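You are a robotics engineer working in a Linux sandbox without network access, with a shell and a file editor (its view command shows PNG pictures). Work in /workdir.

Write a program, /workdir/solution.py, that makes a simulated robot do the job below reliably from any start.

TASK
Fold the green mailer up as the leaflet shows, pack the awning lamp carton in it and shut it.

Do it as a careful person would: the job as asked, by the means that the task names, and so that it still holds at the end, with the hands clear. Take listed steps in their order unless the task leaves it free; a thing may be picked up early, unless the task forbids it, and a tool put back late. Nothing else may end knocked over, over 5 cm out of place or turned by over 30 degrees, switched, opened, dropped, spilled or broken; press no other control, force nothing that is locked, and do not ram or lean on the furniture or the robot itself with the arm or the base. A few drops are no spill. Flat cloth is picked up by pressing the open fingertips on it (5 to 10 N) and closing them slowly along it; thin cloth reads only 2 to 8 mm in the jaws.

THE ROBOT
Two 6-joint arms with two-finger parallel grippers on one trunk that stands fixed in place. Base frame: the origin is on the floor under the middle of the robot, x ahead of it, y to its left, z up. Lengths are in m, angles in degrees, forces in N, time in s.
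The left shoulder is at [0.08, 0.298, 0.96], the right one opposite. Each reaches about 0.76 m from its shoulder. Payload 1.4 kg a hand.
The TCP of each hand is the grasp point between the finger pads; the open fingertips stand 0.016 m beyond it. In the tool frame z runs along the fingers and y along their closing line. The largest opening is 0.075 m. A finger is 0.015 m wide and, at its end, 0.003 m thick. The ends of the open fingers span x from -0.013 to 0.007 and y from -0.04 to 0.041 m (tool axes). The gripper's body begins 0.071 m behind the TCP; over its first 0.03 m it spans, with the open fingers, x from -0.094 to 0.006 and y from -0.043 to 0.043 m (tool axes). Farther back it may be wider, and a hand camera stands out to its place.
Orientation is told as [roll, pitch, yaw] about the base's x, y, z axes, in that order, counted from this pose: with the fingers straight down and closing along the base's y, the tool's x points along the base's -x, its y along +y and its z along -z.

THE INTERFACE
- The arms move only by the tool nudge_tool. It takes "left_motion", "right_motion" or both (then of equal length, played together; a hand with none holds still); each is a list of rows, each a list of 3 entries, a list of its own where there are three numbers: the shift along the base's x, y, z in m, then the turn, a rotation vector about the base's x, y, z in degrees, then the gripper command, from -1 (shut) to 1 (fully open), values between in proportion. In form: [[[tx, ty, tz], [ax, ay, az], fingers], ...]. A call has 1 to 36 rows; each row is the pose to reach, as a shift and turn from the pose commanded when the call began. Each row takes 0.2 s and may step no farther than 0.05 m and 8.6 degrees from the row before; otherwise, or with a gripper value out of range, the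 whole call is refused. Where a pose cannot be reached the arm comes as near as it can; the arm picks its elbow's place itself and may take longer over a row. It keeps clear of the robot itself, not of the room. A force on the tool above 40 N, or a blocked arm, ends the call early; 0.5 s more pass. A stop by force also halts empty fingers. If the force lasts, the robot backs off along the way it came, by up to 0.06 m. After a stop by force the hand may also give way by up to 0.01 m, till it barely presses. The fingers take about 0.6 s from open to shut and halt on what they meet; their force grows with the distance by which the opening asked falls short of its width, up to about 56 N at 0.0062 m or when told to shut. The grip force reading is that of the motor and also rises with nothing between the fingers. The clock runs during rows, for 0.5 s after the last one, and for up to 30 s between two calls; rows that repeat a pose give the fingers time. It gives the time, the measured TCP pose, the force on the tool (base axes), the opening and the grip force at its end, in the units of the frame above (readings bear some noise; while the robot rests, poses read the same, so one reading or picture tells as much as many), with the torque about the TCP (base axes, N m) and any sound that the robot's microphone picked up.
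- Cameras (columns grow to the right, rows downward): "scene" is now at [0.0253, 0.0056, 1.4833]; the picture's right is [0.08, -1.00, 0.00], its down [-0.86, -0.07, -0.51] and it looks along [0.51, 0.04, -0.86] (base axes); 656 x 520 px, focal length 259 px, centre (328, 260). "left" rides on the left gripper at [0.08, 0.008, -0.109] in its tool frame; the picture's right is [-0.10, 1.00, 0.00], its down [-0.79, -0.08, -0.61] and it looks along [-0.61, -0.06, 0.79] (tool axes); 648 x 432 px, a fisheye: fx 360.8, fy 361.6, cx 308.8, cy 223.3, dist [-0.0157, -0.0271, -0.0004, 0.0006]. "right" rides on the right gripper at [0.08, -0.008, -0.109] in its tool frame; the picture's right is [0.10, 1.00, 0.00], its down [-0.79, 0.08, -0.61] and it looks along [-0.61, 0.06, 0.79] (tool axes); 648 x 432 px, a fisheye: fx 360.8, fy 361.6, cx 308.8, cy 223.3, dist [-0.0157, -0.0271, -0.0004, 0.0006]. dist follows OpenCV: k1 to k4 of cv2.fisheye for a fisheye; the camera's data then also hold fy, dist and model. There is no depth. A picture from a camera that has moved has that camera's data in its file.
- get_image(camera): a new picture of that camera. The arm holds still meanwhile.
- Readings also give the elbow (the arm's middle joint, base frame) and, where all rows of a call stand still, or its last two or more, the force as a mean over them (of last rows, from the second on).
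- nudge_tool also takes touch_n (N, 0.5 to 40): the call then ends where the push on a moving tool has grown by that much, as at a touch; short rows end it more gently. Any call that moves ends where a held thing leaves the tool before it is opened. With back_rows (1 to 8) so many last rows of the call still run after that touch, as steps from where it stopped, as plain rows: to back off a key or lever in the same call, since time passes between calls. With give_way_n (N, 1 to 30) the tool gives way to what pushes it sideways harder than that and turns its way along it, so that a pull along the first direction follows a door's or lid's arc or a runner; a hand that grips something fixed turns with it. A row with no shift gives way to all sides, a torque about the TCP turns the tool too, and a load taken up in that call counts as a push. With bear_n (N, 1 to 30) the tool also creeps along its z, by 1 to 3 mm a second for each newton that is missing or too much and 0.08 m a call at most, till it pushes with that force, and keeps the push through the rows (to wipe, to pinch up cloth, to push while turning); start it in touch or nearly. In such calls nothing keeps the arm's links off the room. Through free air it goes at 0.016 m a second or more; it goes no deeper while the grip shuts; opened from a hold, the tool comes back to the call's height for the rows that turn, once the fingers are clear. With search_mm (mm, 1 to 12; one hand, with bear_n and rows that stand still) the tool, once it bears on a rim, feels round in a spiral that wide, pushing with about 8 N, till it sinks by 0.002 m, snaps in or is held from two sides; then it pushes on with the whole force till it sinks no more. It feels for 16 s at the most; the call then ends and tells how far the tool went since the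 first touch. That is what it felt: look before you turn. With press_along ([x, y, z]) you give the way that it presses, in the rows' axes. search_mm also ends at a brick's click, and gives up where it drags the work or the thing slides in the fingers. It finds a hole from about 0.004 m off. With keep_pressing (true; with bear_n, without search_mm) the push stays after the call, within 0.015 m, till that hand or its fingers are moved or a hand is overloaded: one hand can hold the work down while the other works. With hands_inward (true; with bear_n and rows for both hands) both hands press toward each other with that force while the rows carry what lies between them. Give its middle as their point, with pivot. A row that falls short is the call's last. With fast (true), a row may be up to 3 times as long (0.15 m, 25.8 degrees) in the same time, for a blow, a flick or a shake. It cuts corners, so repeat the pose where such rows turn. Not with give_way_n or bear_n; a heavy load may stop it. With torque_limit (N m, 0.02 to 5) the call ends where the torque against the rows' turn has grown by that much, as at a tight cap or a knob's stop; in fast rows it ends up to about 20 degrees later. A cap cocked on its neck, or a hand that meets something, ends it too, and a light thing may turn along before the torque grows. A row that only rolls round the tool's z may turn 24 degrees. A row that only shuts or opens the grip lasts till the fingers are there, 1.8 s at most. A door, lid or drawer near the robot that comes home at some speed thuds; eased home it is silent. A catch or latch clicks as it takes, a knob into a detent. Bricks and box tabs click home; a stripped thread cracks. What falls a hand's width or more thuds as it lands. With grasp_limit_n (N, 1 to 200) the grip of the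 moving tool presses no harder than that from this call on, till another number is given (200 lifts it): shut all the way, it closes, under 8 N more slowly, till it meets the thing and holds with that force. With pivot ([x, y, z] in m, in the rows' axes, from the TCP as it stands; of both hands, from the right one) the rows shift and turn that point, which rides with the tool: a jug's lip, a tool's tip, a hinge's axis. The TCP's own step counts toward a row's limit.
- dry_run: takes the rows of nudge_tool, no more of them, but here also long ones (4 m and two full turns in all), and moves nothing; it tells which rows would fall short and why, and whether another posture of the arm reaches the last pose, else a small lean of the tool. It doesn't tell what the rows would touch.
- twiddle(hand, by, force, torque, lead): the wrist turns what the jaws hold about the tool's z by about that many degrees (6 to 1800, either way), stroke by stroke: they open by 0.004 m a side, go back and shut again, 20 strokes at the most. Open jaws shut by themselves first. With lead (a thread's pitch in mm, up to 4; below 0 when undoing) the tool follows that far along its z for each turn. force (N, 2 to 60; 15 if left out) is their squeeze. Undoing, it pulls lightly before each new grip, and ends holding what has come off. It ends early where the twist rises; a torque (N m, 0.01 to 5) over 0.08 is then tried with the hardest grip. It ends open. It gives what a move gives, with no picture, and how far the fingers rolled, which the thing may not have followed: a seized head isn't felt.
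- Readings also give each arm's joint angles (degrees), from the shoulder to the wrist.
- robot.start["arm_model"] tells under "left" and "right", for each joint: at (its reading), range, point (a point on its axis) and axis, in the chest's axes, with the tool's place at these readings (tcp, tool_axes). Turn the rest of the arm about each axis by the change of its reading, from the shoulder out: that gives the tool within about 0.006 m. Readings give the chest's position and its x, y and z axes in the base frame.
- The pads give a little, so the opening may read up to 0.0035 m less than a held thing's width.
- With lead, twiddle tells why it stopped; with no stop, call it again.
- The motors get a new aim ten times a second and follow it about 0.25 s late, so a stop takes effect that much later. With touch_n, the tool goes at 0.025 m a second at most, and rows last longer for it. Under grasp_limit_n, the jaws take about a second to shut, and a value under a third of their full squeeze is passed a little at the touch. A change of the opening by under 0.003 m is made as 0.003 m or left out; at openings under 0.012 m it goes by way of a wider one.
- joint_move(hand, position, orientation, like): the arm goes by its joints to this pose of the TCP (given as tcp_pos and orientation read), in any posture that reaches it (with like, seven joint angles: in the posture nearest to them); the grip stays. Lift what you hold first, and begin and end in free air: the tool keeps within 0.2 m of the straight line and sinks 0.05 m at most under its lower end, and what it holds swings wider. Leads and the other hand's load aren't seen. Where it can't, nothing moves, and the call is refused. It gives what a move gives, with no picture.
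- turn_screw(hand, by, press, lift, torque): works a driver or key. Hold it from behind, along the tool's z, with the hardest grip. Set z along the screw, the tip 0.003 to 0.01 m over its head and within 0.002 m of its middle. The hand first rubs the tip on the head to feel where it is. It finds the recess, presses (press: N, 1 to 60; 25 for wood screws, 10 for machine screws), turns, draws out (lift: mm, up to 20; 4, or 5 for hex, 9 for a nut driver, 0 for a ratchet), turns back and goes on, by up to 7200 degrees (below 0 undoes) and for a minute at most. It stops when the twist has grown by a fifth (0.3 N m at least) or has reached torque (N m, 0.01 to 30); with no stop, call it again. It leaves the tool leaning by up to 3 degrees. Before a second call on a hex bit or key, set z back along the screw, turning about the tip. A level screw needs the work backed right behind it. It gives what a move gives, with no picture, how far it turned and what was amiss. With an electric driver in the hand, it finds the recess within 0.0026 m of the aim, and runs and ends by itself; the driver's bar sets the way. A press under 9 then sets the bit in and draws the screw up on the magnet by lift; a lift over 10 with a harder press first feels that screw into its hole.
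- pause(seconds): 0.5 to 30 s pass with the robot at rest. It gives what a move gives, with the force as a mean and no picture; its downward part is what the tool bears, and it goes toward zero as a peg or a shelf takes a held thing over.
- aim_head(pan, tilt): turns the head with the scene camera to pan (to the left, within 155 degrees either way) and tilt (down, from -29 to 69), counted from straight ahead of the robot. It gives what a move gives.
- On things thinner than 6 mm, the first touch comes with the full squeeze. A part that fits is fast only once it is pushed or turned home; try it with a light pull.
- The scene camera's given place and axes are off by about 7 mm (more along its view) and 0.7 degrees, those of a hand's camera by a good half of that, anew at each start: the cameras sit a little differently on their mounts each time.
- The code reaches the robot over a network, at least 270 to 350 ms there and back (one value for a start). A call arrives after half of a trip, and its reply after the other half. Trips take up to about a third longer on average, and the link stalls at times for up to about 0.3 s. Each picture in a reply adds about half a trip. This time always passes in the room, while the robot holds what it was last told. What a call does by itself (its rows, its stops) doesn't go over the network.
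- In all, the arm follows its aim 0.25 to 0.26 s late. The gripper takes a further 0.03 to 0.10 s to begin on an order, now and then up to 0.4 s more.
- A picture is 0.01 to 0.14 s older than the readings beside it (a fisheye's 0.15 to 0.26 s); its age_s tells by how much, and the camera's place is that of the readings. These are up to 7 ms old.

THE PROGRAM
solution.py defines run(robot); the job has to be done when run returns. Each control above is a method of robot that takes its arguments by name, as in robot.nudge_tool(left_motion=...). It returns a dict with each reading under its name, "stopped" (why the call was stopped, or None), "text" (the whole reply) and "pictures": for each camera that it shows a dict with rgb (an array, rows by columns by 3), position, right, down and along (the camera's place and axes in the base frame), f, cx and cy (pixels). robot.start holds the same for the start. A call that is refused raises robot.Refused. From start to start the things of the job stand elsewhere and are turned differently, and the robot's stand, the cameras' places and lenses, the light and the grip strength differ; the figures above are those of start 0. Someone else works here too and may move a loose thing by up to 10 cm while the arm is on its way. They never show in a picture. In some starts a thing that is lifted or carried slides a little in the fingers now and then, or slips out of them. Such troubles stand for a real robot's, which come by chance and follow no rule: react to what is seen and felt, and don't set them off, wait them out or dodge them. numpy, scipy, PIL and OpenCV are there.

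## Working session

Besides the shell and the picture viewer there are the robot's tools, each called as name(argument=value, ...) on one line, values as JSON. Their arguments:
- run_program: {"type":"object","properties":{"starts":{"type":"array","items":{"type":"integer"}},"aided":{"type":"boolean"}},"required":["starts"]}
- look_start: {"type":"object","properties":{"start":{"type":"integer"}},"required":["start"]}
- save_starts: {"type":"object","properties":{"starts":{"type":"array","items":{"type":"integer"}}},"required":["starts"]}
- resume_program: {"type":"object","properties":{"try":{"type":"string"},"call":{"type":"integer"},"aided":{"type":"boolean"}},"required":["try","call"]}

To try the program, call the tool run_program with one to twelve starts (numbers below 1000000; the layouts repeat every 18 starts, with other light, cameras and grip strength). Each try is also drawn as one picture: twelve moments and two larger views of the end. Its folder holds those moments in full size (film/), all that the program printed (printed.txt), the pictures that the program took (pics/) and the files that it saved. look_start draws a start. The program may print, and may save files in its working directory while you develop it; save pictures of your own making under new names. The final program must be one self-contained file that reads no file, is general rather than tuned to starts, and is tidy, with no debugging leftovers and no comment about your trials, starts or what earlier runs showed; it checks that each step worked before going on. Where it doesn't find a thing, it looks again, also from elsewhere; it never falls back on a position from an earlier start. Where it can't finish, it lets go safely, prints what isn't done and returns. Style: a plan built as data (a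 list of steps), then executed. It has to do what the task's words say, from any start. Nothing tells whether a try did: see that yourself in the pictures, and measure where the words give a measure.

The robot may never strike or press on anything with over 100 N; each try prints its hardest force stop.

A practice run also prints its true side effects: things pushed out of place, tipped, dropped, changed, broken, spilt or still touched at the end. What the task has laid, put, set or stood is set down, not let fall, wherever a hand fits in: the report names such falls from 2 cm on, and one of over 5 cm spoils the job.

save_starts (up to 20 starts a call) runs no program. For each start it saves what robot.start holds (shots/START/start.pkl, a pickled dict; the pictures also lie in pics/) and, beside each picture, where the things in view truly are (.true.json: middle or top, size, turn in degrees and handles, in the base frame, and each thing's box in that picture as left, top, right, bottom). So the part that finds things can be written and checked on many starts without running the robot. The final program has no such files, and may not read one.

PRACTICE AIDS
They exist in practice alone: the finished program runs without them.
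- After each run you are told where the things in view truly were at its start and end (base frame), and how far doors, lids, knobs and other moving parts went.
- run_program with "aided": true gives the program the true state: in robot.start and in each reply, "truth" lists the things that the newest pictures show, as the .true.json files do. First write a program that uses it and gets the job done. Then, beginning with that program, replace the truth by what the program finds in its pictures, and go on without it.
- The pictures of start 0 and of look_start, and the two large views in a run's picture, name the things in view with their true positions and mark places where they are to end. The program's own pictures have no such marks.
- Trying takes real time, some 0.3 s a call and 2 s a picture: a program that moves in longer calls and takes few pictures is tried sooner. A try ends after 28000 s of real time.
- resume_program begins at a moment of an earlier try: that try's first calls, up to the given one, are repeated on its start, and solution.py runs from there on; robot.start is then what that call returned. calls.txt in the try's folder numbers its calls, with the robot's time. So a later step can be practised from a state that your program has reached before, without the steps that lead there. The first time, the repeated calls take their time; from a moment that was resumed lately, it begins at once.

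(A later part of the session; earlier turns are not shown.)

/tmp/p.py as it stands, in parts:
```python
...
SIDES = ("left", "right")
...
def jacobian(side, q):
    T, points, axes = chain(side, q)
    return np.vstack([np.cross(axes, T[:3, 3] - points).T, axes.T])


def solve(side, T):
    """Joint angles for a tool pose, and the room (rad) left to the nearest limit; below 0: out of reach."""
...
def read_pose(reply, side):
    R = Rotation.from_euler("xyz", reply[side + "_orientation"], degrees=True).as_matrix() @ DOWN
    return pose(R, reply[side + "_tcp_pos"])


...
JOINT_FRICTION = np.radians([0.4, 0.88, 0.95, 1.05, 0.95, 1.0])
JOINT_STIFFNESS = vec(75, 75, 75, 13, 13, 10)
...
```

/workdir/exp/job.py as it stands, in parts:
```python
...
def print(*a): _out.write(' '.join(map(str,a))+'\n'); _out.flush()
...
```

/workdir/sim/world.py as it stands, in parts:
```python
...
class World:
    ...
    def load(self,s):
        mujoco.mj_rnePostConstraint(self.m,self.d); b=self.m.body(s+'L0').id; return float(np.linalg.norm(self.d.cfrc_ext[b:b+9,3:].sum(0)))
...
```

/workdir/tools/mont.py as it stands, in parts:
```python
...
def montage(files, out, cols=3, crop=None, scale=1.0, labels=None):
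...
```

run_program(starts=[2,4,40,13], aided=true)

```text
start 2: the program ran to its end; ended at 283 s after 136 calls; force stops 1, the hardest at 40 N; side effects: case bit was pushed out of place; picture: runs/016_start2/film.png
truly, at the start (base frame, m): green mailer middle [0.342, 0.139, 0.741], turned -78.0 degrees; awning lamp carton middle [0.614, -0.012, 0.756], turned 179.0 degrees; green mailer inside top [0.346, 0.139, 0.743], turned -78.0 degrees; green mailer left outer wall middle [0.314, 0.276, 0.741], turned to 0.0 degrees (shut 90.0, open 0.0); green mailer left wall top middle [0.308, 0.31, 0.741], turned to 0.0 degrees (shut 90.0, open 0.0); green mailer left back ear middle [0.41, 0.29, 0.741], turned to 0.0 degrees (shut 90.0, open 0.0); green mailer left front ear middle [0.221, 0.251, 0.741], turned to -0.0 degrees (shut 90.0, open 0.0); green mailer left inner wall middle [0.301, 0.344, 0.741], turned to 0.0 degrees (shut 90.0, open 0.0); green mailer back wall middle [0.439, 0.158, 0.741], turned to -0.0 degrees (shut 90.0, open 0.0); green mailer front wall middle [0.247, 0.119, 0.741], turned to 0.0 degrees (shut 90.0, open 0.0); green mailer left lid wing middle [0.51, 0.296, 0.741], turned to 0.0 degrees (shut 90.0, open 0.0); green mailer lid middle [0.533, 0.177, 0.741], turned to -0.0 degrees (shut 90.0, open 0.0); green mailer right outer wall middle [0.37, 0.001, 0.741], turned to 0.0 degrees (shut 90.0, open 0.0); green mailer right back ear middle [0.464, 0.026, 0.741], turned to 0.0 degrees (shut 90.0, open 0.0); green mailer right front ear middle [0.274, -0.013, 0.741], turned to -0.0 degrees (shut 90.0, open 0.0); green mailer right wall top middle [0.377, -0.033, 0.741], turned to 0.0 degrees (shut 90.0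, open 0.0)
truly, at the end (base frame, m): green mailer middle [0.455, 0.064, 0.742], turned -94.0 degrees; awning lamp carton middle [0.697, -0.184, 0.756], turned -180.0 degrees; green mailer inside top [0.459, 0.064, 0.743], turned -94.0 degrees; green mailer right inner wall middle [0.444, -0.118, 0.808], turned to 19.0 degrees (shut 90.0, open 0.0); green mailer back wall middle [0.553, 0.058, 0.742], turned to -0.0 degrees (shut 90.0, open 0.0); green mailer left back ear middle [0.559, 0.178, 0.767], turned to 58.2 degrees (shut 90.0, open 0.0); green mailer right wall top middle [0.445, -0.098, 0.78], turned to 1.4 degrees (shut 90.0, open 0.0); green mailer left outer wall middle [0.464, 0.204, 0.742], turned to 0.1 degrees (shut 90.0, open 0.0); drill bit middle [0.587, -0.237, 0.743], turned 71.0 degrees; green mailer lid middle [0.649, 0.052, 0.742], turned to 0.0 degrees (shut 90.0, open 0.0); green mailer right outer wall middle [0.447, -0.07, 0.76], turned to 35.4 degrees (shut 90.0, open 0.0); green mailer front wall middle [0.358, 0.07, 0.75], turned to 14.9 degrees (shut 90.0, open 0.0); green mailer right back ear middle [0.543, -0.077, 0.742], turned to 0.1 degrees (shut 90.0, open 0.0); green mailer left wall top middle [0.466, 0.238, 0.742], turned to 0.4 degrees (shut 90.0, open 0.0); green mailer right front ear middle [0.36, -0.042, 0.777], turned to 76.3 degrees (shut 90.0, open 0.0); green mailer left lid wing middle [0.658, 0.172, 0.742], turned to 0.5 degrees (shut 90.0, open 0.0)
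truly, parts that move: green mailer left outer wall turns from 90 (shut) to 0 (open) degrees: 0 at the start, -0.2 to 8.3 on the way, 0.1 at the end; green mailer left wall top turns from 90 (shut) to 0 (open) degrees: 0 at the start, -1.1 to 7 on the way, 0.4 at the end; green mailer left back ear turns from 90 (shut) to 0 (open) degrees: 0 at the start, 0 to 136.1 on the way, 58.2 at the end; green mailer left front ear turns from 90 (shut) to 0 (open) degrees: -0 at the start, -0 to 31 on the way, 19.6 at the end; green mailer left inner wall turns from 90 (shut) to 0 (open) degrees: 0 at the start, 0 to 40.6 on the way, 16.1 at the end; green mailer back wall turns from 90 (shut) to 0 (open) degrees: -0 at the start, -0.1 to 0.1 on the way, -0 at the end; green mailer front wall turns from 90 (shut) to 0 (open) degrees: 0 at the start, 0 to 42.4 on the way, 14.9 at the end; green mailer left lid wing turns from 90 (shut) to 0 (open) degrees: 0 at the start, 0 to 0.5 on the way, 0.5 at the end

start 4: the program ran to its end; ended at 110 s after 53 calls; force stops 2, the hardest at 40 N; side effects: none; picture: runs/016_start4/film.png
truly, at the start (base frame, m): green mailer middle [0.422, 0.079, 0.741], turned -110.0 degrees; awning lamp carton middle [0.738, -0.245, 0.756], turned -81.0 degrees; green mailer inside top [0.426, 0.078, 0.743], turned -110.0 degrees; green mailer front wall middle [0.33, 0.112, 0.741], turned to 0.0 degrees (shut 90.0, open 0.0); green mailer left front ear middle [0.376, 0.239, 0.741], turned to -0.0 degrees (shut 90.0, open 0.0); green mailer right front ear middle [0.286, -0.016, 0.741], turned to -0.0 degrees (shut 90.0, open 0.0); green mailer left outer wall middle [0.469, 0.211, 0.741], turned to 0.0 degrees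 (shut 90.0, open 0.0); green mailer right outer wall middle [0.376, -0.053, 0.741], turned to 0.0 degrees (shut 90.0, open 0.0); green mailer left wall top middle [0.481, 0.244, 0.741], turned to 0.0 degrees (shut 90.0, open 0.0); green mailer back wall middle [0.515, 0.046, 0.741], turned to -0.0 degrees (shut 90.0, open 0.0); green mailer right wall top middle [0.364, -0.086, 0.741], turned to 0.0 degrees (shut 90.0, open 0.0); green mailer left inner wall middle [0.492, 0.276, 0.741], turned to 0.0 degrees (shut 90.0, open 0.0); green mailer left back ear middle [0.559, 0.174, 0.741], turned to 0.0 degrees (shut 90.0, open 0.0); green mailer right inner wall middle [0.352, -0.118, 0.741], turned to 0.0 degrees (shut 90.0, open 0.0); green mailer right back ear middle [0.468, -0.08, 0.741], turned to 0.0 degrees (shut 90.0, open 0.0); green mailer lid middle [0.606, 0.014, 0.741], turned to -0.0 degrees (shut 90.0, open 0.0)
truly, at the end (base frame, m): green mailer middle [0.435, -0.062, 0.742], turned -99.0 degrees; awning lamp carton middle [0.745, -0.262, 0.756], turned -81.0 degrees; green mailer inside top [0.439, -0.063, 0.743], turned -99.0 degrees; green mailer left outer wall middle [0.458, 0.076, 0.742], turned to 0.0 degrees (shut 90.0, open 0.0); green mailer front wall middle [0.339, -0.046, 0.742], turned to 1.6 degrees (shut 90.0, open 0.0); green mailer left front ear middle [0.361, 0.087, 0.742], turned to -0.1 degrees (shut 90.0, open 0.0); green mailer left wall top middle [0.463, 0.111, 0.742], turned to 0.5 degrees (shut 90.0, open 0.0); green mailer back wall middle [0.532, -0.078, 0.742], turned to 0.0 degrees (shut 90.0, open 0.0); green mailer left inner wall middle [0.469, 0.143, 0.75], turned to 15.5 degrees (shut 90.0, open 0.0); green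 mailer left back ear middle [0.552, 0.056, 0.742], turned to 0.1 degrees (shut 90.0, open 0.0); green mailer right outer wall middle [0.413, -0.2, 0.742], turned to 0.1 degrees (shut 90.0, open 0.0); green mailer right front ear middle [0.318, -0.18, 0.742], turned to 0.1 degrees (shut 90.0, open 0.0); green mailer lid middle [0.627, -0.093, 0.742], turned to -0.0 degrees (shut 90.0, open 0.0); green mailer left lid wing middle [0.648, 0.026, 0.742], turned to 0.0 degrees (shut 90.0, open 0.0); green mailer right back ear middle [0.509, -0.211, 0.742], turned to 0.2 degrees (shut 90.0, open 0.0); green mailer right wall top middle [0.407, -0.235, 0.742], turned to 0.0 degrees (shut 90.0, open 0.0)
truly, parts that move: green mailer front wall turns from 90 (shut) to 0 (open) degrees: 0 at the start, 0 to 1.6 on the way, 1.6 at the end; green mailer left front ear turns from 90 (shut) to 0 (open) degrees: -0 at the start, -0.1 to -0 on the way, -0.1 at the end; green mailer right front ear turns from 90 (shut) to 0 (open) degrees: -0 at the start, -0 to 0.1 on the way, 0.1 at the end; green mailer left outer wall turns from 90 (shut) to 0 (open) degrees: 0 at the start, -0.1 to 7.2 on the way, 0 at the end; green mailer right outer wall turns from 90 (shut) to 0 (open) degrees: 0 at the start, 0 to 0.3 on the way, 0.1 at the end; green mailer left wall top turns from 90 (shut) to 0 (open) degrees: 0 at the start, -1.2 to 5.1 on the way, 0.5 at the end; green mailer back wall turns from 90 (shut) to 0 (open) degrees: -0 at the start, -0.1 to -0 on the way, 0 at the end; green mailer right wall top turns from 90 (shut) to 0 (open) degrees: 0 at the start, 0 to 0 on the way, 0 at the end

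start 40: the program ran to its end; ended at 253 s after 69 calls; force stops 3, the hardest at 40 N; side effects: none; picture: runs/016_start40/film.png
truly, at the start (base frame, m): green mailer middle [0.422, 0.079, 0.741], turned -110.0 degrees; awning lamp carton middle [0.738, -0.245, 0.756], turned -81.0 degrees; green mailer inside top [0.426, 0.078, 0.743], turned -110.0 degrees; green mailer front wall middle [0.33, 0.112, 0.741], turned to 0.0 degrees (shut 90.0, open 0.0); green mailer left front ear middle [0.376, 0.239, 0.741], turned to -0.0 degrees (shut 90.0, open 0.0); green mailer left outer wall middle [0.469, 0.211, 0.741], turned to 0.0 degrees (shut 90.0, open 0.0); green mailer left wall top middle [0.481, 0.244, 0.741], turned to 0.0 degrees (shut 90.0, open 0.0); green mailer left inner wall middle [0.492, 0.276, 0.741], turned to 0.0 degrees (shut 90.0, open 0.0); green mailer back wall middle [0.515, 0.046, 0.741], turned to -0.0 degrees (shut 90.0, open 0.0); green mailer left back ear middle [0.559, 0.174, 0.741], turned to 0.0 degrees (shut 90.0, open 0.0); green mailer right front ear middle [0.286, -0.016, 0.741], turned to -0.0 degrees (shut 90.0, open 0.0); green mailer right outer wall middle [0.376, -0.053, 0.741], turned to 0.0 degrees (shut 90.0, open 0.0); green mailer right wall top middle [0.364, -0.086, 0.741], turned to 0.0 degrees (shut 90.0, open 0.0); green mailer right back ear middle [0.468, -0.08, 0.741], turned to 0.0 degrees (shut 90.0, open 0.0); green mailer right inner wall middle [0.352, -0.118, 0.741], turned to 0.0 degrees (shut 90.0, open 0.0); green mailer left lid wing middle [0.647, 0.127, 0.741], turned to 0.0 degrees (shut 90.0, open 0.0)
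truly, at the end (base frame, m): green mailer middle [0.438, -0.055, 0.741], turned -103.0 degrees; awning lamp carton middle [0.748, -0.27, 0.756], turned -76.0 degrees; green mailer inside top [0.442, -0.056, 0.743], turned -103.0 degrees; green mailer front wall middle [0.343, -0.033, 0.745], turned to 7.2 degrees (shut 90.0, open 0.0); green mailer left outer wall middle [0.469, 0.081, 0.742], turned to 0.0 degrees (shut 90.0, open 0.0); green mailer left front ear middle [0.374, 0.098, 0.745], turned to -0.0 degrees (shut 90.0, open 0.0); green mailer back wall middle [0.533, -0.077, 0.741], turned to -0.0 degrees (shut 90.0, open 0.0); green mailer left wall top middle [0.477, 0.115, 0.742], turned to 0.6 degrees (shut 90.0, open 0.0); green mailer left back ear middle [0.562, 0.055, 0.742], turned to 0.1 degrees (shut 90.0, open 0.0); green mailer left inner wall middle [0.485, 0.148, 0.75], turned to 15.7 degrees (shut 90.0, open 0.0); green mailer right outer wall middle [0.406, -0.191, 0.742], turned to 0.0 degrees (shut 90.0, open 0.0); green mailer right front ear middle [0.313, -0.164, 0.745], turned to -0.2 degrees (shut 90.0, open 0.0); green mailer right back ear middle [0.501, -0.208, 0.742], turned to 0.1 degrees (shut 90.0, open 0.0); green mailer right wall top middle [0.398, -0.225, 0.742], turned to -0.0 degrees (shut 90.0, open 0.0); green mailer lid middle [0.627, -0.099, 0.741], turned to -0.0 degrees (shut 90.0, open 0.0); green mailer left lid wing middle [0.656, 0.018, 0.742], turned to 0.0 degrees (shut 90.0, open 0.0)
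truly, parts that move: green mailer front wall turns from 90 (shut) to 0 (open) degrees: 0 at the start, 0 to 7.2 on the way, 7.2 at the end; green mailer left front ear turns from 90 (shut) to 0 (open) degrees: -0 at the start, -0 to 0.1 on the way, -0 at the end; green mailer left outer wall turns from 90 (shut) to 0 (open) degrees: 0 at the start, -0.1 to 0.4 on the way, 0 at the end; green mailer left wall top turns from 90 (shut) to 0 (open) degrees: 0 at the start, -1.3 to 2 on the way, 0.6 at the end; green mailer left inner wall turns from 90 (shut) to 0 (open) degrees: 0 at the start, 0 to 39.2 on the way, 15.7 at the end; green mailer back wall turns from 90 (shut) to 0 (open) degrees: -0 at the start, -0.1 to -0 on the way, -0 at the end; green mailer left back ear turns from 90 (shut) to 0 (open) degrees: 0 at the start, 0 to 0.1 on the way, 0.1 at the end; green mailer right front ear turns from 90 (shut) to 0 (open) degrees: -0 at the start, -0.2 to -0 on the way, -0.2 at the end

start 13: the program ran to its end; ended at 160 s after 37 calls; force stops 0; side effects: none; picture: runs/016_start13/film.png
truly, at the start (base frame, m): green mailer middle [0.307, 0.184, 0.741], turned -85.0 degrees; awning lamp carton middle [0.704, -0.133, 0.756], turned 59.0 degrees; green mailer inside top [0.311, 0.184, 0.743], turned -85.0 degrees; green mailer front wall middle [0.21, 0.175, 0.741], turned to 0.0 degrees (shut 90.0, open 0.0); green mailer back wall middle [0.405, 0.192, 0.741], turned to -0.0 degrees (shut 90.0, open 0.0); green mailer right outer wall middle [0.319, 0.044, 0.741], turned to 0.0 degrees (shut 90.0, open 0.0); green mailer left outer wall middle [0.295, 0.323, 0.741], turned to 0.0 degrees (shut 90.0, open 0.0); green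 mailer right front ear middle [0.223, 0.041, 0.741], turned to -0.0 degrees (shut 90.0, open 0.0); green mailer left front ear middle [0.199, 0.31, 0.741], turned to -0.0 degrees (shut 90.0, open 0.0); green mailer right wall top middle [0.322, 0.01, 0.741], turned to 0.0 degrees (shut 90.0, open 0.0); green mailer left wall top middle [0.292, 0.358, 0.741], turned to 0.0 degrees (shut 90.0, open 0.0); green mailer right back ear middle [0.415, 0.058, 0.741], turned to 0.0 degrees (shut 90.0, open 0.0); green mailer left back ear middle [0.392, 0.326, 0.741], turned to 0.0 degrees (shut 90.0, open 0.0); green mailer right inner wall middle [0.325, -0.025, 0.741], turned to 0.0 degrees (shut 90.0, open 0.0); green mailer left inner wall middle [0.289, 0.392, 0.741], turned to 0.0 degrees (shut 90.0, open 0.0); green mailer lid middle [0.501, 0.201, 0.741], turned to -0.0 degrees (shut 90.0, open 0.0)
truly, at the end (base frame, m): green mailer middle [0.301, 0.183, 0.741], turned -81.0 degrees; awning lamp carton middle [0.704, -0.133, 0.756], turned 59.0 degrees; green mailer inside top [0.305, 0.184, 0.743], turned -81.0 degrees; green mailer left back ear middle [0.38, 0.309, 0.77], turned to 74.7 degrees (shut 90.0, open 0.0); green mailer right outer wall middle [0.322, 0.045, 0.742], turned to 0.0 degrees (shut 90.0, open 0.0); green mailer left outer wall middle [0.28, 0.321, 0.742], turned to 0.1 degrees (shut 90.0, open 0.0); green mailer front wall middle [0.204, 0.168, 0.742], turned to 0.0 degrees (shut 90.0, open 0.0); green mailer left wall top middle [0.275, 0.356, 0.742], turned to -0.0 degrees (shut 90.0, open 0.0); green mailer right front ear middle [0.225, 0.035, 0.742], turned to 0.0 degrees (shut 90.0, open 0.0); green mailer right wall top middle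 [0.327, 0.01, 0.742], turned to -0.0 degrees (shut 90.0, open 0.0); green mailer back wall middle [0.398, 0.198, 0.742], turned to 0.1 degrees (shut 90.0, open 0.0); green mailer left lid wing middle [0.477, 0.332, 0.742], turned to 0.0 degrees (shut 90.0, open 0.0); green mailer left inner wall middle [0.27, 0.39, 0.742], turned to -0.0 degrees (shut 90.0, open 0.0); green mailer right back ear middle [0.417, 0.064, 0.742], turned to 0.0 degrees (shut 90.0, open 0.0); green mailer right inner wall middle [0.332, -0.024, 0.742], turned to -0.0 degrees (shut 90.0, open 0.0); green mailer lid middle [0.493, 0.212, 0.742], turned to -0.1 degrees (shut 90.0, open 0.0)
truly, parts that move: green mailer front wall turns from 90 (shut) to 0 (open) degrees: 0 at the start, 0 to 0 on the way, 0 at the end; green mailer back wall turns from 90 (shut) to 0 (open) degrees: -0 at the start, -0 to 0.2 on the way, 0.1 at the end; green mailer right outer wall turns from 90 (shut) to 0 (open) degrees: 0 at the start, 0 to 0 on the way, 0 at the end; green mailer left outer wall turns from 90 (shut) to 0 (open) degrees: 0 at the start, 0 to 0.2 on the way, 0.1 at the end; green mailer right front ear turns from 90 (shut) to 0 (open) degrees: -0 at the start, -0 to -0 on the way, 0 at the end; green mailer left front ear turns from 90 (shut) to 0 (open) degrees: -0 at the start, -0 to -0 on the way, 0 at the end; green mailer right wall top turns from 90 (shut) to 0 (open) degrees: 0 at the start, 0 to 0 on the way, -0 at the end; green mailer left wall top turns from 90 (shut) to 0 (open) degrees: 0 at the start, 0 to 0 on the way, -0 at the end
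```

```bash
cd /workdir; cut -c1-190 runs/016_start13/log.txt; echo; head -60 runs/016_start2/log.txt | cut -c1-200
```

```text
== 0 park right
== 1 pry left
   look left 151 0.51 [ 0.7  0.1 -0.4  0.5  2.1  0.1] moved [1.9 0.6 1.5]
   look left 146 0.59 [ 1.1  0.1 -0.5  0.5  2.2 -0.1] moved [-1.6  0.8  0.1]
[8] tilted t=14 box 307,182,-85 l[-125,92,20]w58 LBE=42
[10] pried left back ear t=17 box 307,182,-85 l[-147,92,73]w75 LBE=16
== 2 hold right
   look right 187 0.46 [-1.4  0.9 -0.1  2.6  0.7  0.6] moved [17.5  3.9 -8.8]
[14] holds t=26 box 307,182,-85 l[-143,91,72]w75 r[52,-21,4]w0 LBE=16
== 3 sweep left
   look left 145 0.46 [ 0.5  0.1 -0.7  0.5  2.6 -0.4] moved [3.9 1.7 1. ]
[18] swept left back ear t=36 box 308,182,-85 l[-75,87,26]w0 r[51,-22,4]w0 LBE=142
[20] left t=39 box 308,182,-85 l[-153,93,123]w0 r[51,-22,4]w0 LBE=75
== 4 raise_back left
   option 2 of 9 0.019
   look left 224 0.41 [ 1.5  0.8 -0.8  1.4  2.7  0.5] moved [-5.3 -3.1 -2.6]
[24] wall up t=51 box 308,182,-85 l[-115,-22,51]w75 r[51,-22,4]w0 LBE=75
[26] left t=54 box 308,182,-85 l[-116,72,128]w75 r[51,-22,4]w0 LBE=74
==  raise_back left
   option 2 of 9 0.019
   look left 219 0.37 [ 1.6  0.7 -0.9  1.5  2.6  0.4] moved [-0.4  0.1  0.6]
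[30] wall up t=62 box 301,183,-81 l[-114,-6,52]w75 r[52,-21,4]w0 LBE=75
[34] waited t=155 box 301,183,-81 l[-116,-9,51]w75 r[51,-21,4]w0 LBE=75
[36] left t=158 box 301,183,-81 l[-111,89,130]w75 r[51,-21,4]w0 LBE=75
==  let_go right
real 544

== 0 park right
== 1 pry left
   look left 147 0.5 [ 0.7  0.5 -0.8  1.4  1.  -0. ] moved [-1.7 -1.6  1.1]
   look left 138 0.59 [ 1.   0.5 -0.9  1.3  1.   0. ] moved [-1.5  1.3  0.2]
[8] tilted t=14 box 343,137,-79 l[-128,88,22]w55 LBE=42
[10] pried left back ear t=16 box 343,137,-79 l[-149,88,73]w75 LBE=17
== 2 hold right
   look right 172 0.34 [ 1.  -0.4  0.5 -1.9  1.7 -1.2] moved [-6.2  3.3  1.8]
[14] holds t=24 box 343,137,-79 l[-145,89,72]w75 r[54,-17,6]w0 LBE=17
== 3 sweep left
   look left 145 0.6 [ 0.   0.7 -1.8  1.7  1.3 -0.2] moved [5.8 3.5 2. ]
[18] swept left back ear t=34 box 343,137,-79 l[-76,90,29]w0 r[53,-18,6]w0 LBE=136
[20] left t=37 box 343,137,-79 l[-154,95,123]w0 r[53,-18,6]w0 LBE=71
== 4 raise_back left
   option 2 of 9 0.018
   look left 207 0.41 [ 1.1  1.3 -1.5  2.2  1.5  0.8] moved [-6.8 -3.2 -4.7]
[24] wall up t=48 box 336,138,-75 l[-120,-10,48]w75 r[53,-17,6]w0 LBE=68
[26] left t=51 box 336,138,-75 l[-111,90,131]w75 r[53,-17,6]w0 LBE=68
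== 5 let_go right
== 6 park right
== 7 drag left
   option 4 of 10 0.028
   look left 201 0.8 [ 0.6  1.2 -1.9  1.7  1.4  0.8] moved [3.4 3.5 0.3]
[31] pinched t=68 box 336,137,-75 l[-116,93,30]w2 LBE=69
   NO ROOM left [  2.  87. -76.  11.  20.  10.]
   NO ROOM left [  2.  87. -76.  11.  20.  10.]
[34] dragged t=72 box 426,148,-95 l[-145,112,32]w40 LBE=58
== 8 pry left
   option 0 of 1 -0.002
   travel spare 0.0 [np.float64(-0.037), np.float64(0.041)]
   look left 104 0.65 [ 1.1  1.3 -1.5  2.1  0.8  0.7] moved [-4.9 -4.1 -2.5]
   look left 99 0.65 [ 1.2  1.1 -1.6  2.   0.5  0.8] moved [-1.1  1.2  0.7]
[41] tilted t=89 box 428,147,-95 l[-43,-92,20]w59 front=42 LBE=58
[43] pried front t=91 box 428,147,-95 l[-42,-113,77]w75 front=17 LBE=58
== 9 pry left
   look left 165 0.68 [ 0.4  0.7 -1.3  2.2  1.1  0.2] moved [7.1 0.1 1.3]
   look left 132 0.65 [ 0.3  0.4 -1.2  2.2  1.2 -0.2] moved [0.9 0.3 1.3]
[50] tilted t=105 box 429,144,-95 l[-197,-40,25]w57 front=17 LBE=58 LI=41
[52] pried left inner t=107 box 429,144,-95 l[-221,-42,76]w75 front=17 LBE=58 LI=14
== 10 hold right
   look right 188 0.49 [ 0.8 -0.5  0.6 -1.6  1.6 -1.7] moved [ 1.7  0.5 -0.2]
[56] holds t=116 box 429,144,-95 l[-215,-43,76]w75 r[60,16,6]w0 front=17 LBE=58 LI=14
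== 11 sweep left
   option 1 of 5 0.007
   look left 116 0.62 [ 0.3  0.5 -0.9  2.1  0.8 -0.2] moved [-1.6 -1.3 -1.6]
   TEXT 59 stopped in row 7 (left hand): the force on the tool passed its limit at 40 N (the readings are from after the stop); the commanded pose is now the measured one
[60] swept front t=123 box 429,144,-95 l[-42,-150,5]w0 r[58,16,8]w0 front=17 LBE=58 LI=14?
[62] left t=127 box 469,134,-100 l[-34,-152,133]w0 r[55,-13,9]w0 front=18 LBE=58 LI=14?
== 12 sweep left
   option 1 of 3 0.006
   look left 134 0.64 [ 0.3  0.6 -1.   1.7  1.6 -0.2] moved [1.2 3.1 0.2]
   NO ROOM left [ 17.  35.  23. -46.  22. 119.]
[66] swept left front ear t=142 box 470,70,-90 l[-158,-90,36]w0 r[-11,-25,9]w0 front=16 LFE=31 LBE=58 LI=14
[68] left t=146 box 470,70,-90 l[-243,-62,129]w0 r[-11,-26,9]w0 front=16 LFE=20 LBE=58 LI=14
== 13 sweep left
   look left 177 0.57 [ 0.3  0.4 -1.2  1.7  1.1 -0.3] moved [-1.1  1.1  0.9]
[72] swept left outer t=158 box 487,-30,-84 l[-214,-34,43]w0 r[-115,-31,9]w0 front=15 LFE=20 LBE=58 LO=8 LT=7 LI=28
[74] left t=161 box 487,-30,-84 l[-297,-23,91]w0 r[-115,-31,9]w0 front=15 LFE=20 LBE=58 LI=16
== 14 let_go right
== 15 park left
```

```bash
cd /workdir; head -32 runs/016_start4/log.txt | cut -c1-260; ls runs/016_start13/pics | tr '\n' ' '
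```

```text
== 0 park right
== 8 pry left
   option 0 of 1 -0.025
   look left 106 0.47 [ 2.1  0.8 -0.9  1.3  0.8 -4.6] moved [-9.4  3.5 -0.7]
   look left 96 0.4 [ 2.2  0.8 -0.9  1.5  0.4 -4.6] moved [-1.7 -0.1  0.1]
   NO ROOM left [-20.  66. -28.   2.  -0. -90.]
[8] tilted t=16 box 423,79,-110 l[-43,-84,11]w38 
   NO ROOM left [-20.  66. -28.   2.  -0. -90.]
[10] pried front t=19 box 446,66,-112 l[-40,-143,78]w75 
== 9 pry left
   look left 194 0.67 [ 1.8  1.1 -1.5  2.2  2.4 -4.9] moved [7.9 2.6 0.5]
   look left 176 0.73 [ 2.1  1.3 -2.1  2.4  2.4 -5.3] moved [-2.1  1.3  0.9]
[17] tilted t=33 box 445,62,-111 l[-197,-39,21]w60 LT=3 LI=39
[19] pried left inner t=36 box 445,62,-111 l[-224,-36,74]w75 LI=13
==  hold right
   look right 189 0.35 [ 0.1 -1.1  1.3 -1.2  1.1  0. ] moved [1.3 1.5 2.9]
   TEXT 22 stopped in row 11 (right hand): the force on the tool passed its limit at 40 N (the readings are from after the stop); the commanded pose is now the measured one
[23] holds t=43 box 445,62,-111 l[-218,-39,72]w75 r[60,-1,10]w0 LI=13
==  sweep left
   look left 131 0.6 [ 2.3  0.7 -0.2  0.8  1.7 -5.6] moved [-3.  -6.  -2.4]
   TEXT 26 stopped in row 7 (left hand): the force on the tool passed its limit at 40 N (the readings are from after the stop); the commanded pose is now the measured one
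[27] swept front t=50 box 445,62,-111 l[-40,-140,6]w0 r[60,-1,10]w0 LI=13
[29] left t=55 box 447,61,-112 l[-40,-114,131]w0 r[59,-2,10]w0 LI=13?
== 12 sweep left
   option 1 of 3 0.008
   look left 112 1.13 [ 1.8  0.8 -0.5  0.7  2.1 -5.7] moved [3.1 3.3 0.7]
   NO ROOM left [  4.  43.   9. -40.  22. 118.]
[33] swept left front ear t=69 box 447,59,-111 l[-74,-106,28]w0 r[58,-4,10]w0 LI=13
[35] left t=73 box 447,59,-111 l[-167,-99,118]w0 r[58,-4,10]w0 LI=13
== 13 sweep left
   option 2 of 9 0.019
   look left 165 0.55 [ 2.2  0.7 -0.4  2.1  2.6 -6.2] moved [ 1.1 -4.6  3.7]
000_left.json 000_left.png 000_right.json 000_right.png 000_scene.json 000_scene.png 003_left.json 003_left.png 006_left.json 006_left.png 012_scene.json 012_scene.png 014_right.json 014_right.png 017_scene.json 017_scene.png 019_left.json 019_left.png 022_scene.json 022_scene.png 024_scene.json 024_scene.png 027_left.json 027_left.png 030_scene.json 030_scene.png 032_scene.json 032_scene.png 034_left.json 034_left.png 037_scene.json 037_scene.png 044_scene.json 044_scene.png 046_scene.json 046_scene.png 
```

```bash
cd /workdir; cat tools/mont.py | head -20; cat > tools/t_force.py <<'E'
import pickle,sys,glob
for f in ['kin','cam','model','body','motion']: exec(open(f'/workdir/src/{f}.py').read())
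np.set_printoptions(precision=2,suppress=True,linewidth=200)
for run,calls in (('016_start4',(21,22,25,26)),('016_start2',(55,58,59,17,23))):
    L=pickle.load(open(f'runs/{run}/log.pkl','rb'))['log']
    for l in L:
        r=l['r']
        if l['call'] in calls and 'left_opening' in r:
            for s in SIDES:
                q=solve(s,read_pose(r,s))[0]; J=jacobian(s,q); W=np.r_[r[s+'_wrist_force'],r[s+'_moment']]
                G=np.linalg.inv(J.T)[:3]*(JOINT_FRICTION*JOINT_STIFFNESS)
                import itertools
                worst=max(np.linalg.norm(G@np.array(c)) for c in itertools.product((-1,1),repeat=6))
                print(run,l['call'],s,'q',np.degrees(q).round(),'F',W[:3],'M',W[3:],'tau',J.T@W,'worst',round(worst,1))
E
python3 tools/t_force.py
python3 - <<'E'
import sys; sys.path.insert(0,'/workdir/tools')
from mont import montage
from PIL import Image; import numpy as np
d='/workdir/runs/016_start13/pics/'
ims=[np.array(Image.open(d+n).convert('RGB').resize((648,432))) for n in ('027_left.png','034_left.png')]
ims+=[np.array(Image.open(d+n).convert('RGB').crop((130,150,400,330)).resize((648,432),Image.LANCZOS)) for n in ('030_scene.png','037_scene.png')]
montage(ims,'/workdir/out/m.png',cols=2)
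E
```

```text
import sys, numpy as np
from PIL import Image, ImageDraw
def montage(files, out, cols=3, crop=None, scale=1.0, labels=None):
    ims=[]
    for i,f in enumerate(files):
        im=Image.open(f).convert('RGB') if isinstance(f,str) else Image.fromarray(f)
        if crop: im=im.crop(crop)
        if scale!=1: im=im.resize((int(im.width*scale),int(im.height*scale)),Image.LANCZOS)
        d=ImageDraw.Draw(im); t=labels[i] if labels else (f if isinstance(f,str) else str(i))
        d.rectangle((0,0,6*len(t)+4,12),fill=(0,0,0)); d.text((2,0),t,fill=(255,255,0))
        ims.append(im)
    w=max(i.width for i in ims); h=max(i.height for i in ims)
    rows=(len(ims)+cols-1)//cols
    M=Image.new('RGB',(w*cols,h*rows))
    for k,im in enumerate(ims): M.paste(im,((k%cols)*w,(k//cols)*h))
    M.save(out)
016_start4 22 left q [ -9.  35.   3. -54.  -9.  22.] F [-0.8 -0.4 -0.1] M [-0.02 -0.01  0.  ] tau [-0.19  0.12  0.26  0.16  0.1  -0.04] worst 12.1
016_start4 22 right q [ 38.  47.   1. -69. -14. -29.] F [-1.  -0.5 -0.9] M [0.   0.   0.02] tau [ 0.14  0.62  0.65  0.31 -0.03  0.01] worst 12.3
016_start4 26 left q [ -23.   21.   73. -130.   -1.  -85.] F [ 0.2 -0.2  0.3] M [-0.05 -0.04  0.05] tau [ 0.03 -0.19 -0.23 -0.15  0.02 -0.08] worst 12.4
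016_start4 26 right q [ 38.  47.   1. -69. -14. -29.] F [-0.8  0.6 -0.6] M [ 0.   -0.03  0.02] tau [ 0.48  0.3   0.23  0.07 -0.14  0.01] worst 12.3
016_start2 17 left q [  8.  41.  17. -61.  38.  -4.] F [-0.7  2.1  2.7] M [ 0.02  0.01 -0.05] tau [ 0.64 -0.78 -0.23  0.18 -0.01  0.04] worst 11.3
016_start2 17 right q [ 50.  48.  -1. -61. -21. -46.] F [-1.5 -1.7 15.4] M [-0.05 -0.09  0.03] tau [ 0.12 -6.32 -2.89  0.06 -0.38  0.06] worst 12.7
016_start2 23 left q [ -1.   7.  52. -64.  27.  76.] F [ 3.7  2.6 -0.4] M [-0.08  0.07 -0.04] tau [ 0.73 -0.43 -1.4  -0.81 -0.39  0.18] worst 10.4
016_start2 23 right q [ 50.  48.  -1. -61. -22. -45.] F [-0.7 -1.9 15.7] M [-0.02 -0.03  0.03] tau [-0.23 -6.49 -3.07 -0.01 -0.37  0.06] worst 12.8
016_start2 55 left q [  5.  22.  25. -61.  -9.  12.] F [ 1.1  0.3 -2.3] M [ 0.02 -0.08  0.09] tau [ 0.13  0.53  0.03 -0.31  0.01 -0.1 ] worst 10.3
016_start2 55 right q [ 42.  62. -28. -51. -18. -39.] F [ 1.4  0.4 16.8] M [-0.09 -0.08  0.08] tau [-0.29 -8.79 -5.05 -0.95 -0.21 -0.13] worst 18.6
016_start2 59 left q [ -18.    8.   78. -110.   -6. -101.] F [ 0.1 -0.7  0.8] M [-0.05  0.01 -0.01] tau [-0.15 -0.25 -0.3  -0.16  0.17 -0.03] worst 14.0
016_start2 59 right q [ 42.  62. -28. -51. -19. -38.] F [ 0.  -0.6  4.8] M [0.03 0.   0.01] tau [-0.22 -2.38 -1.22 -0.11 -0.08 -0.  ] worst 18.5
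```

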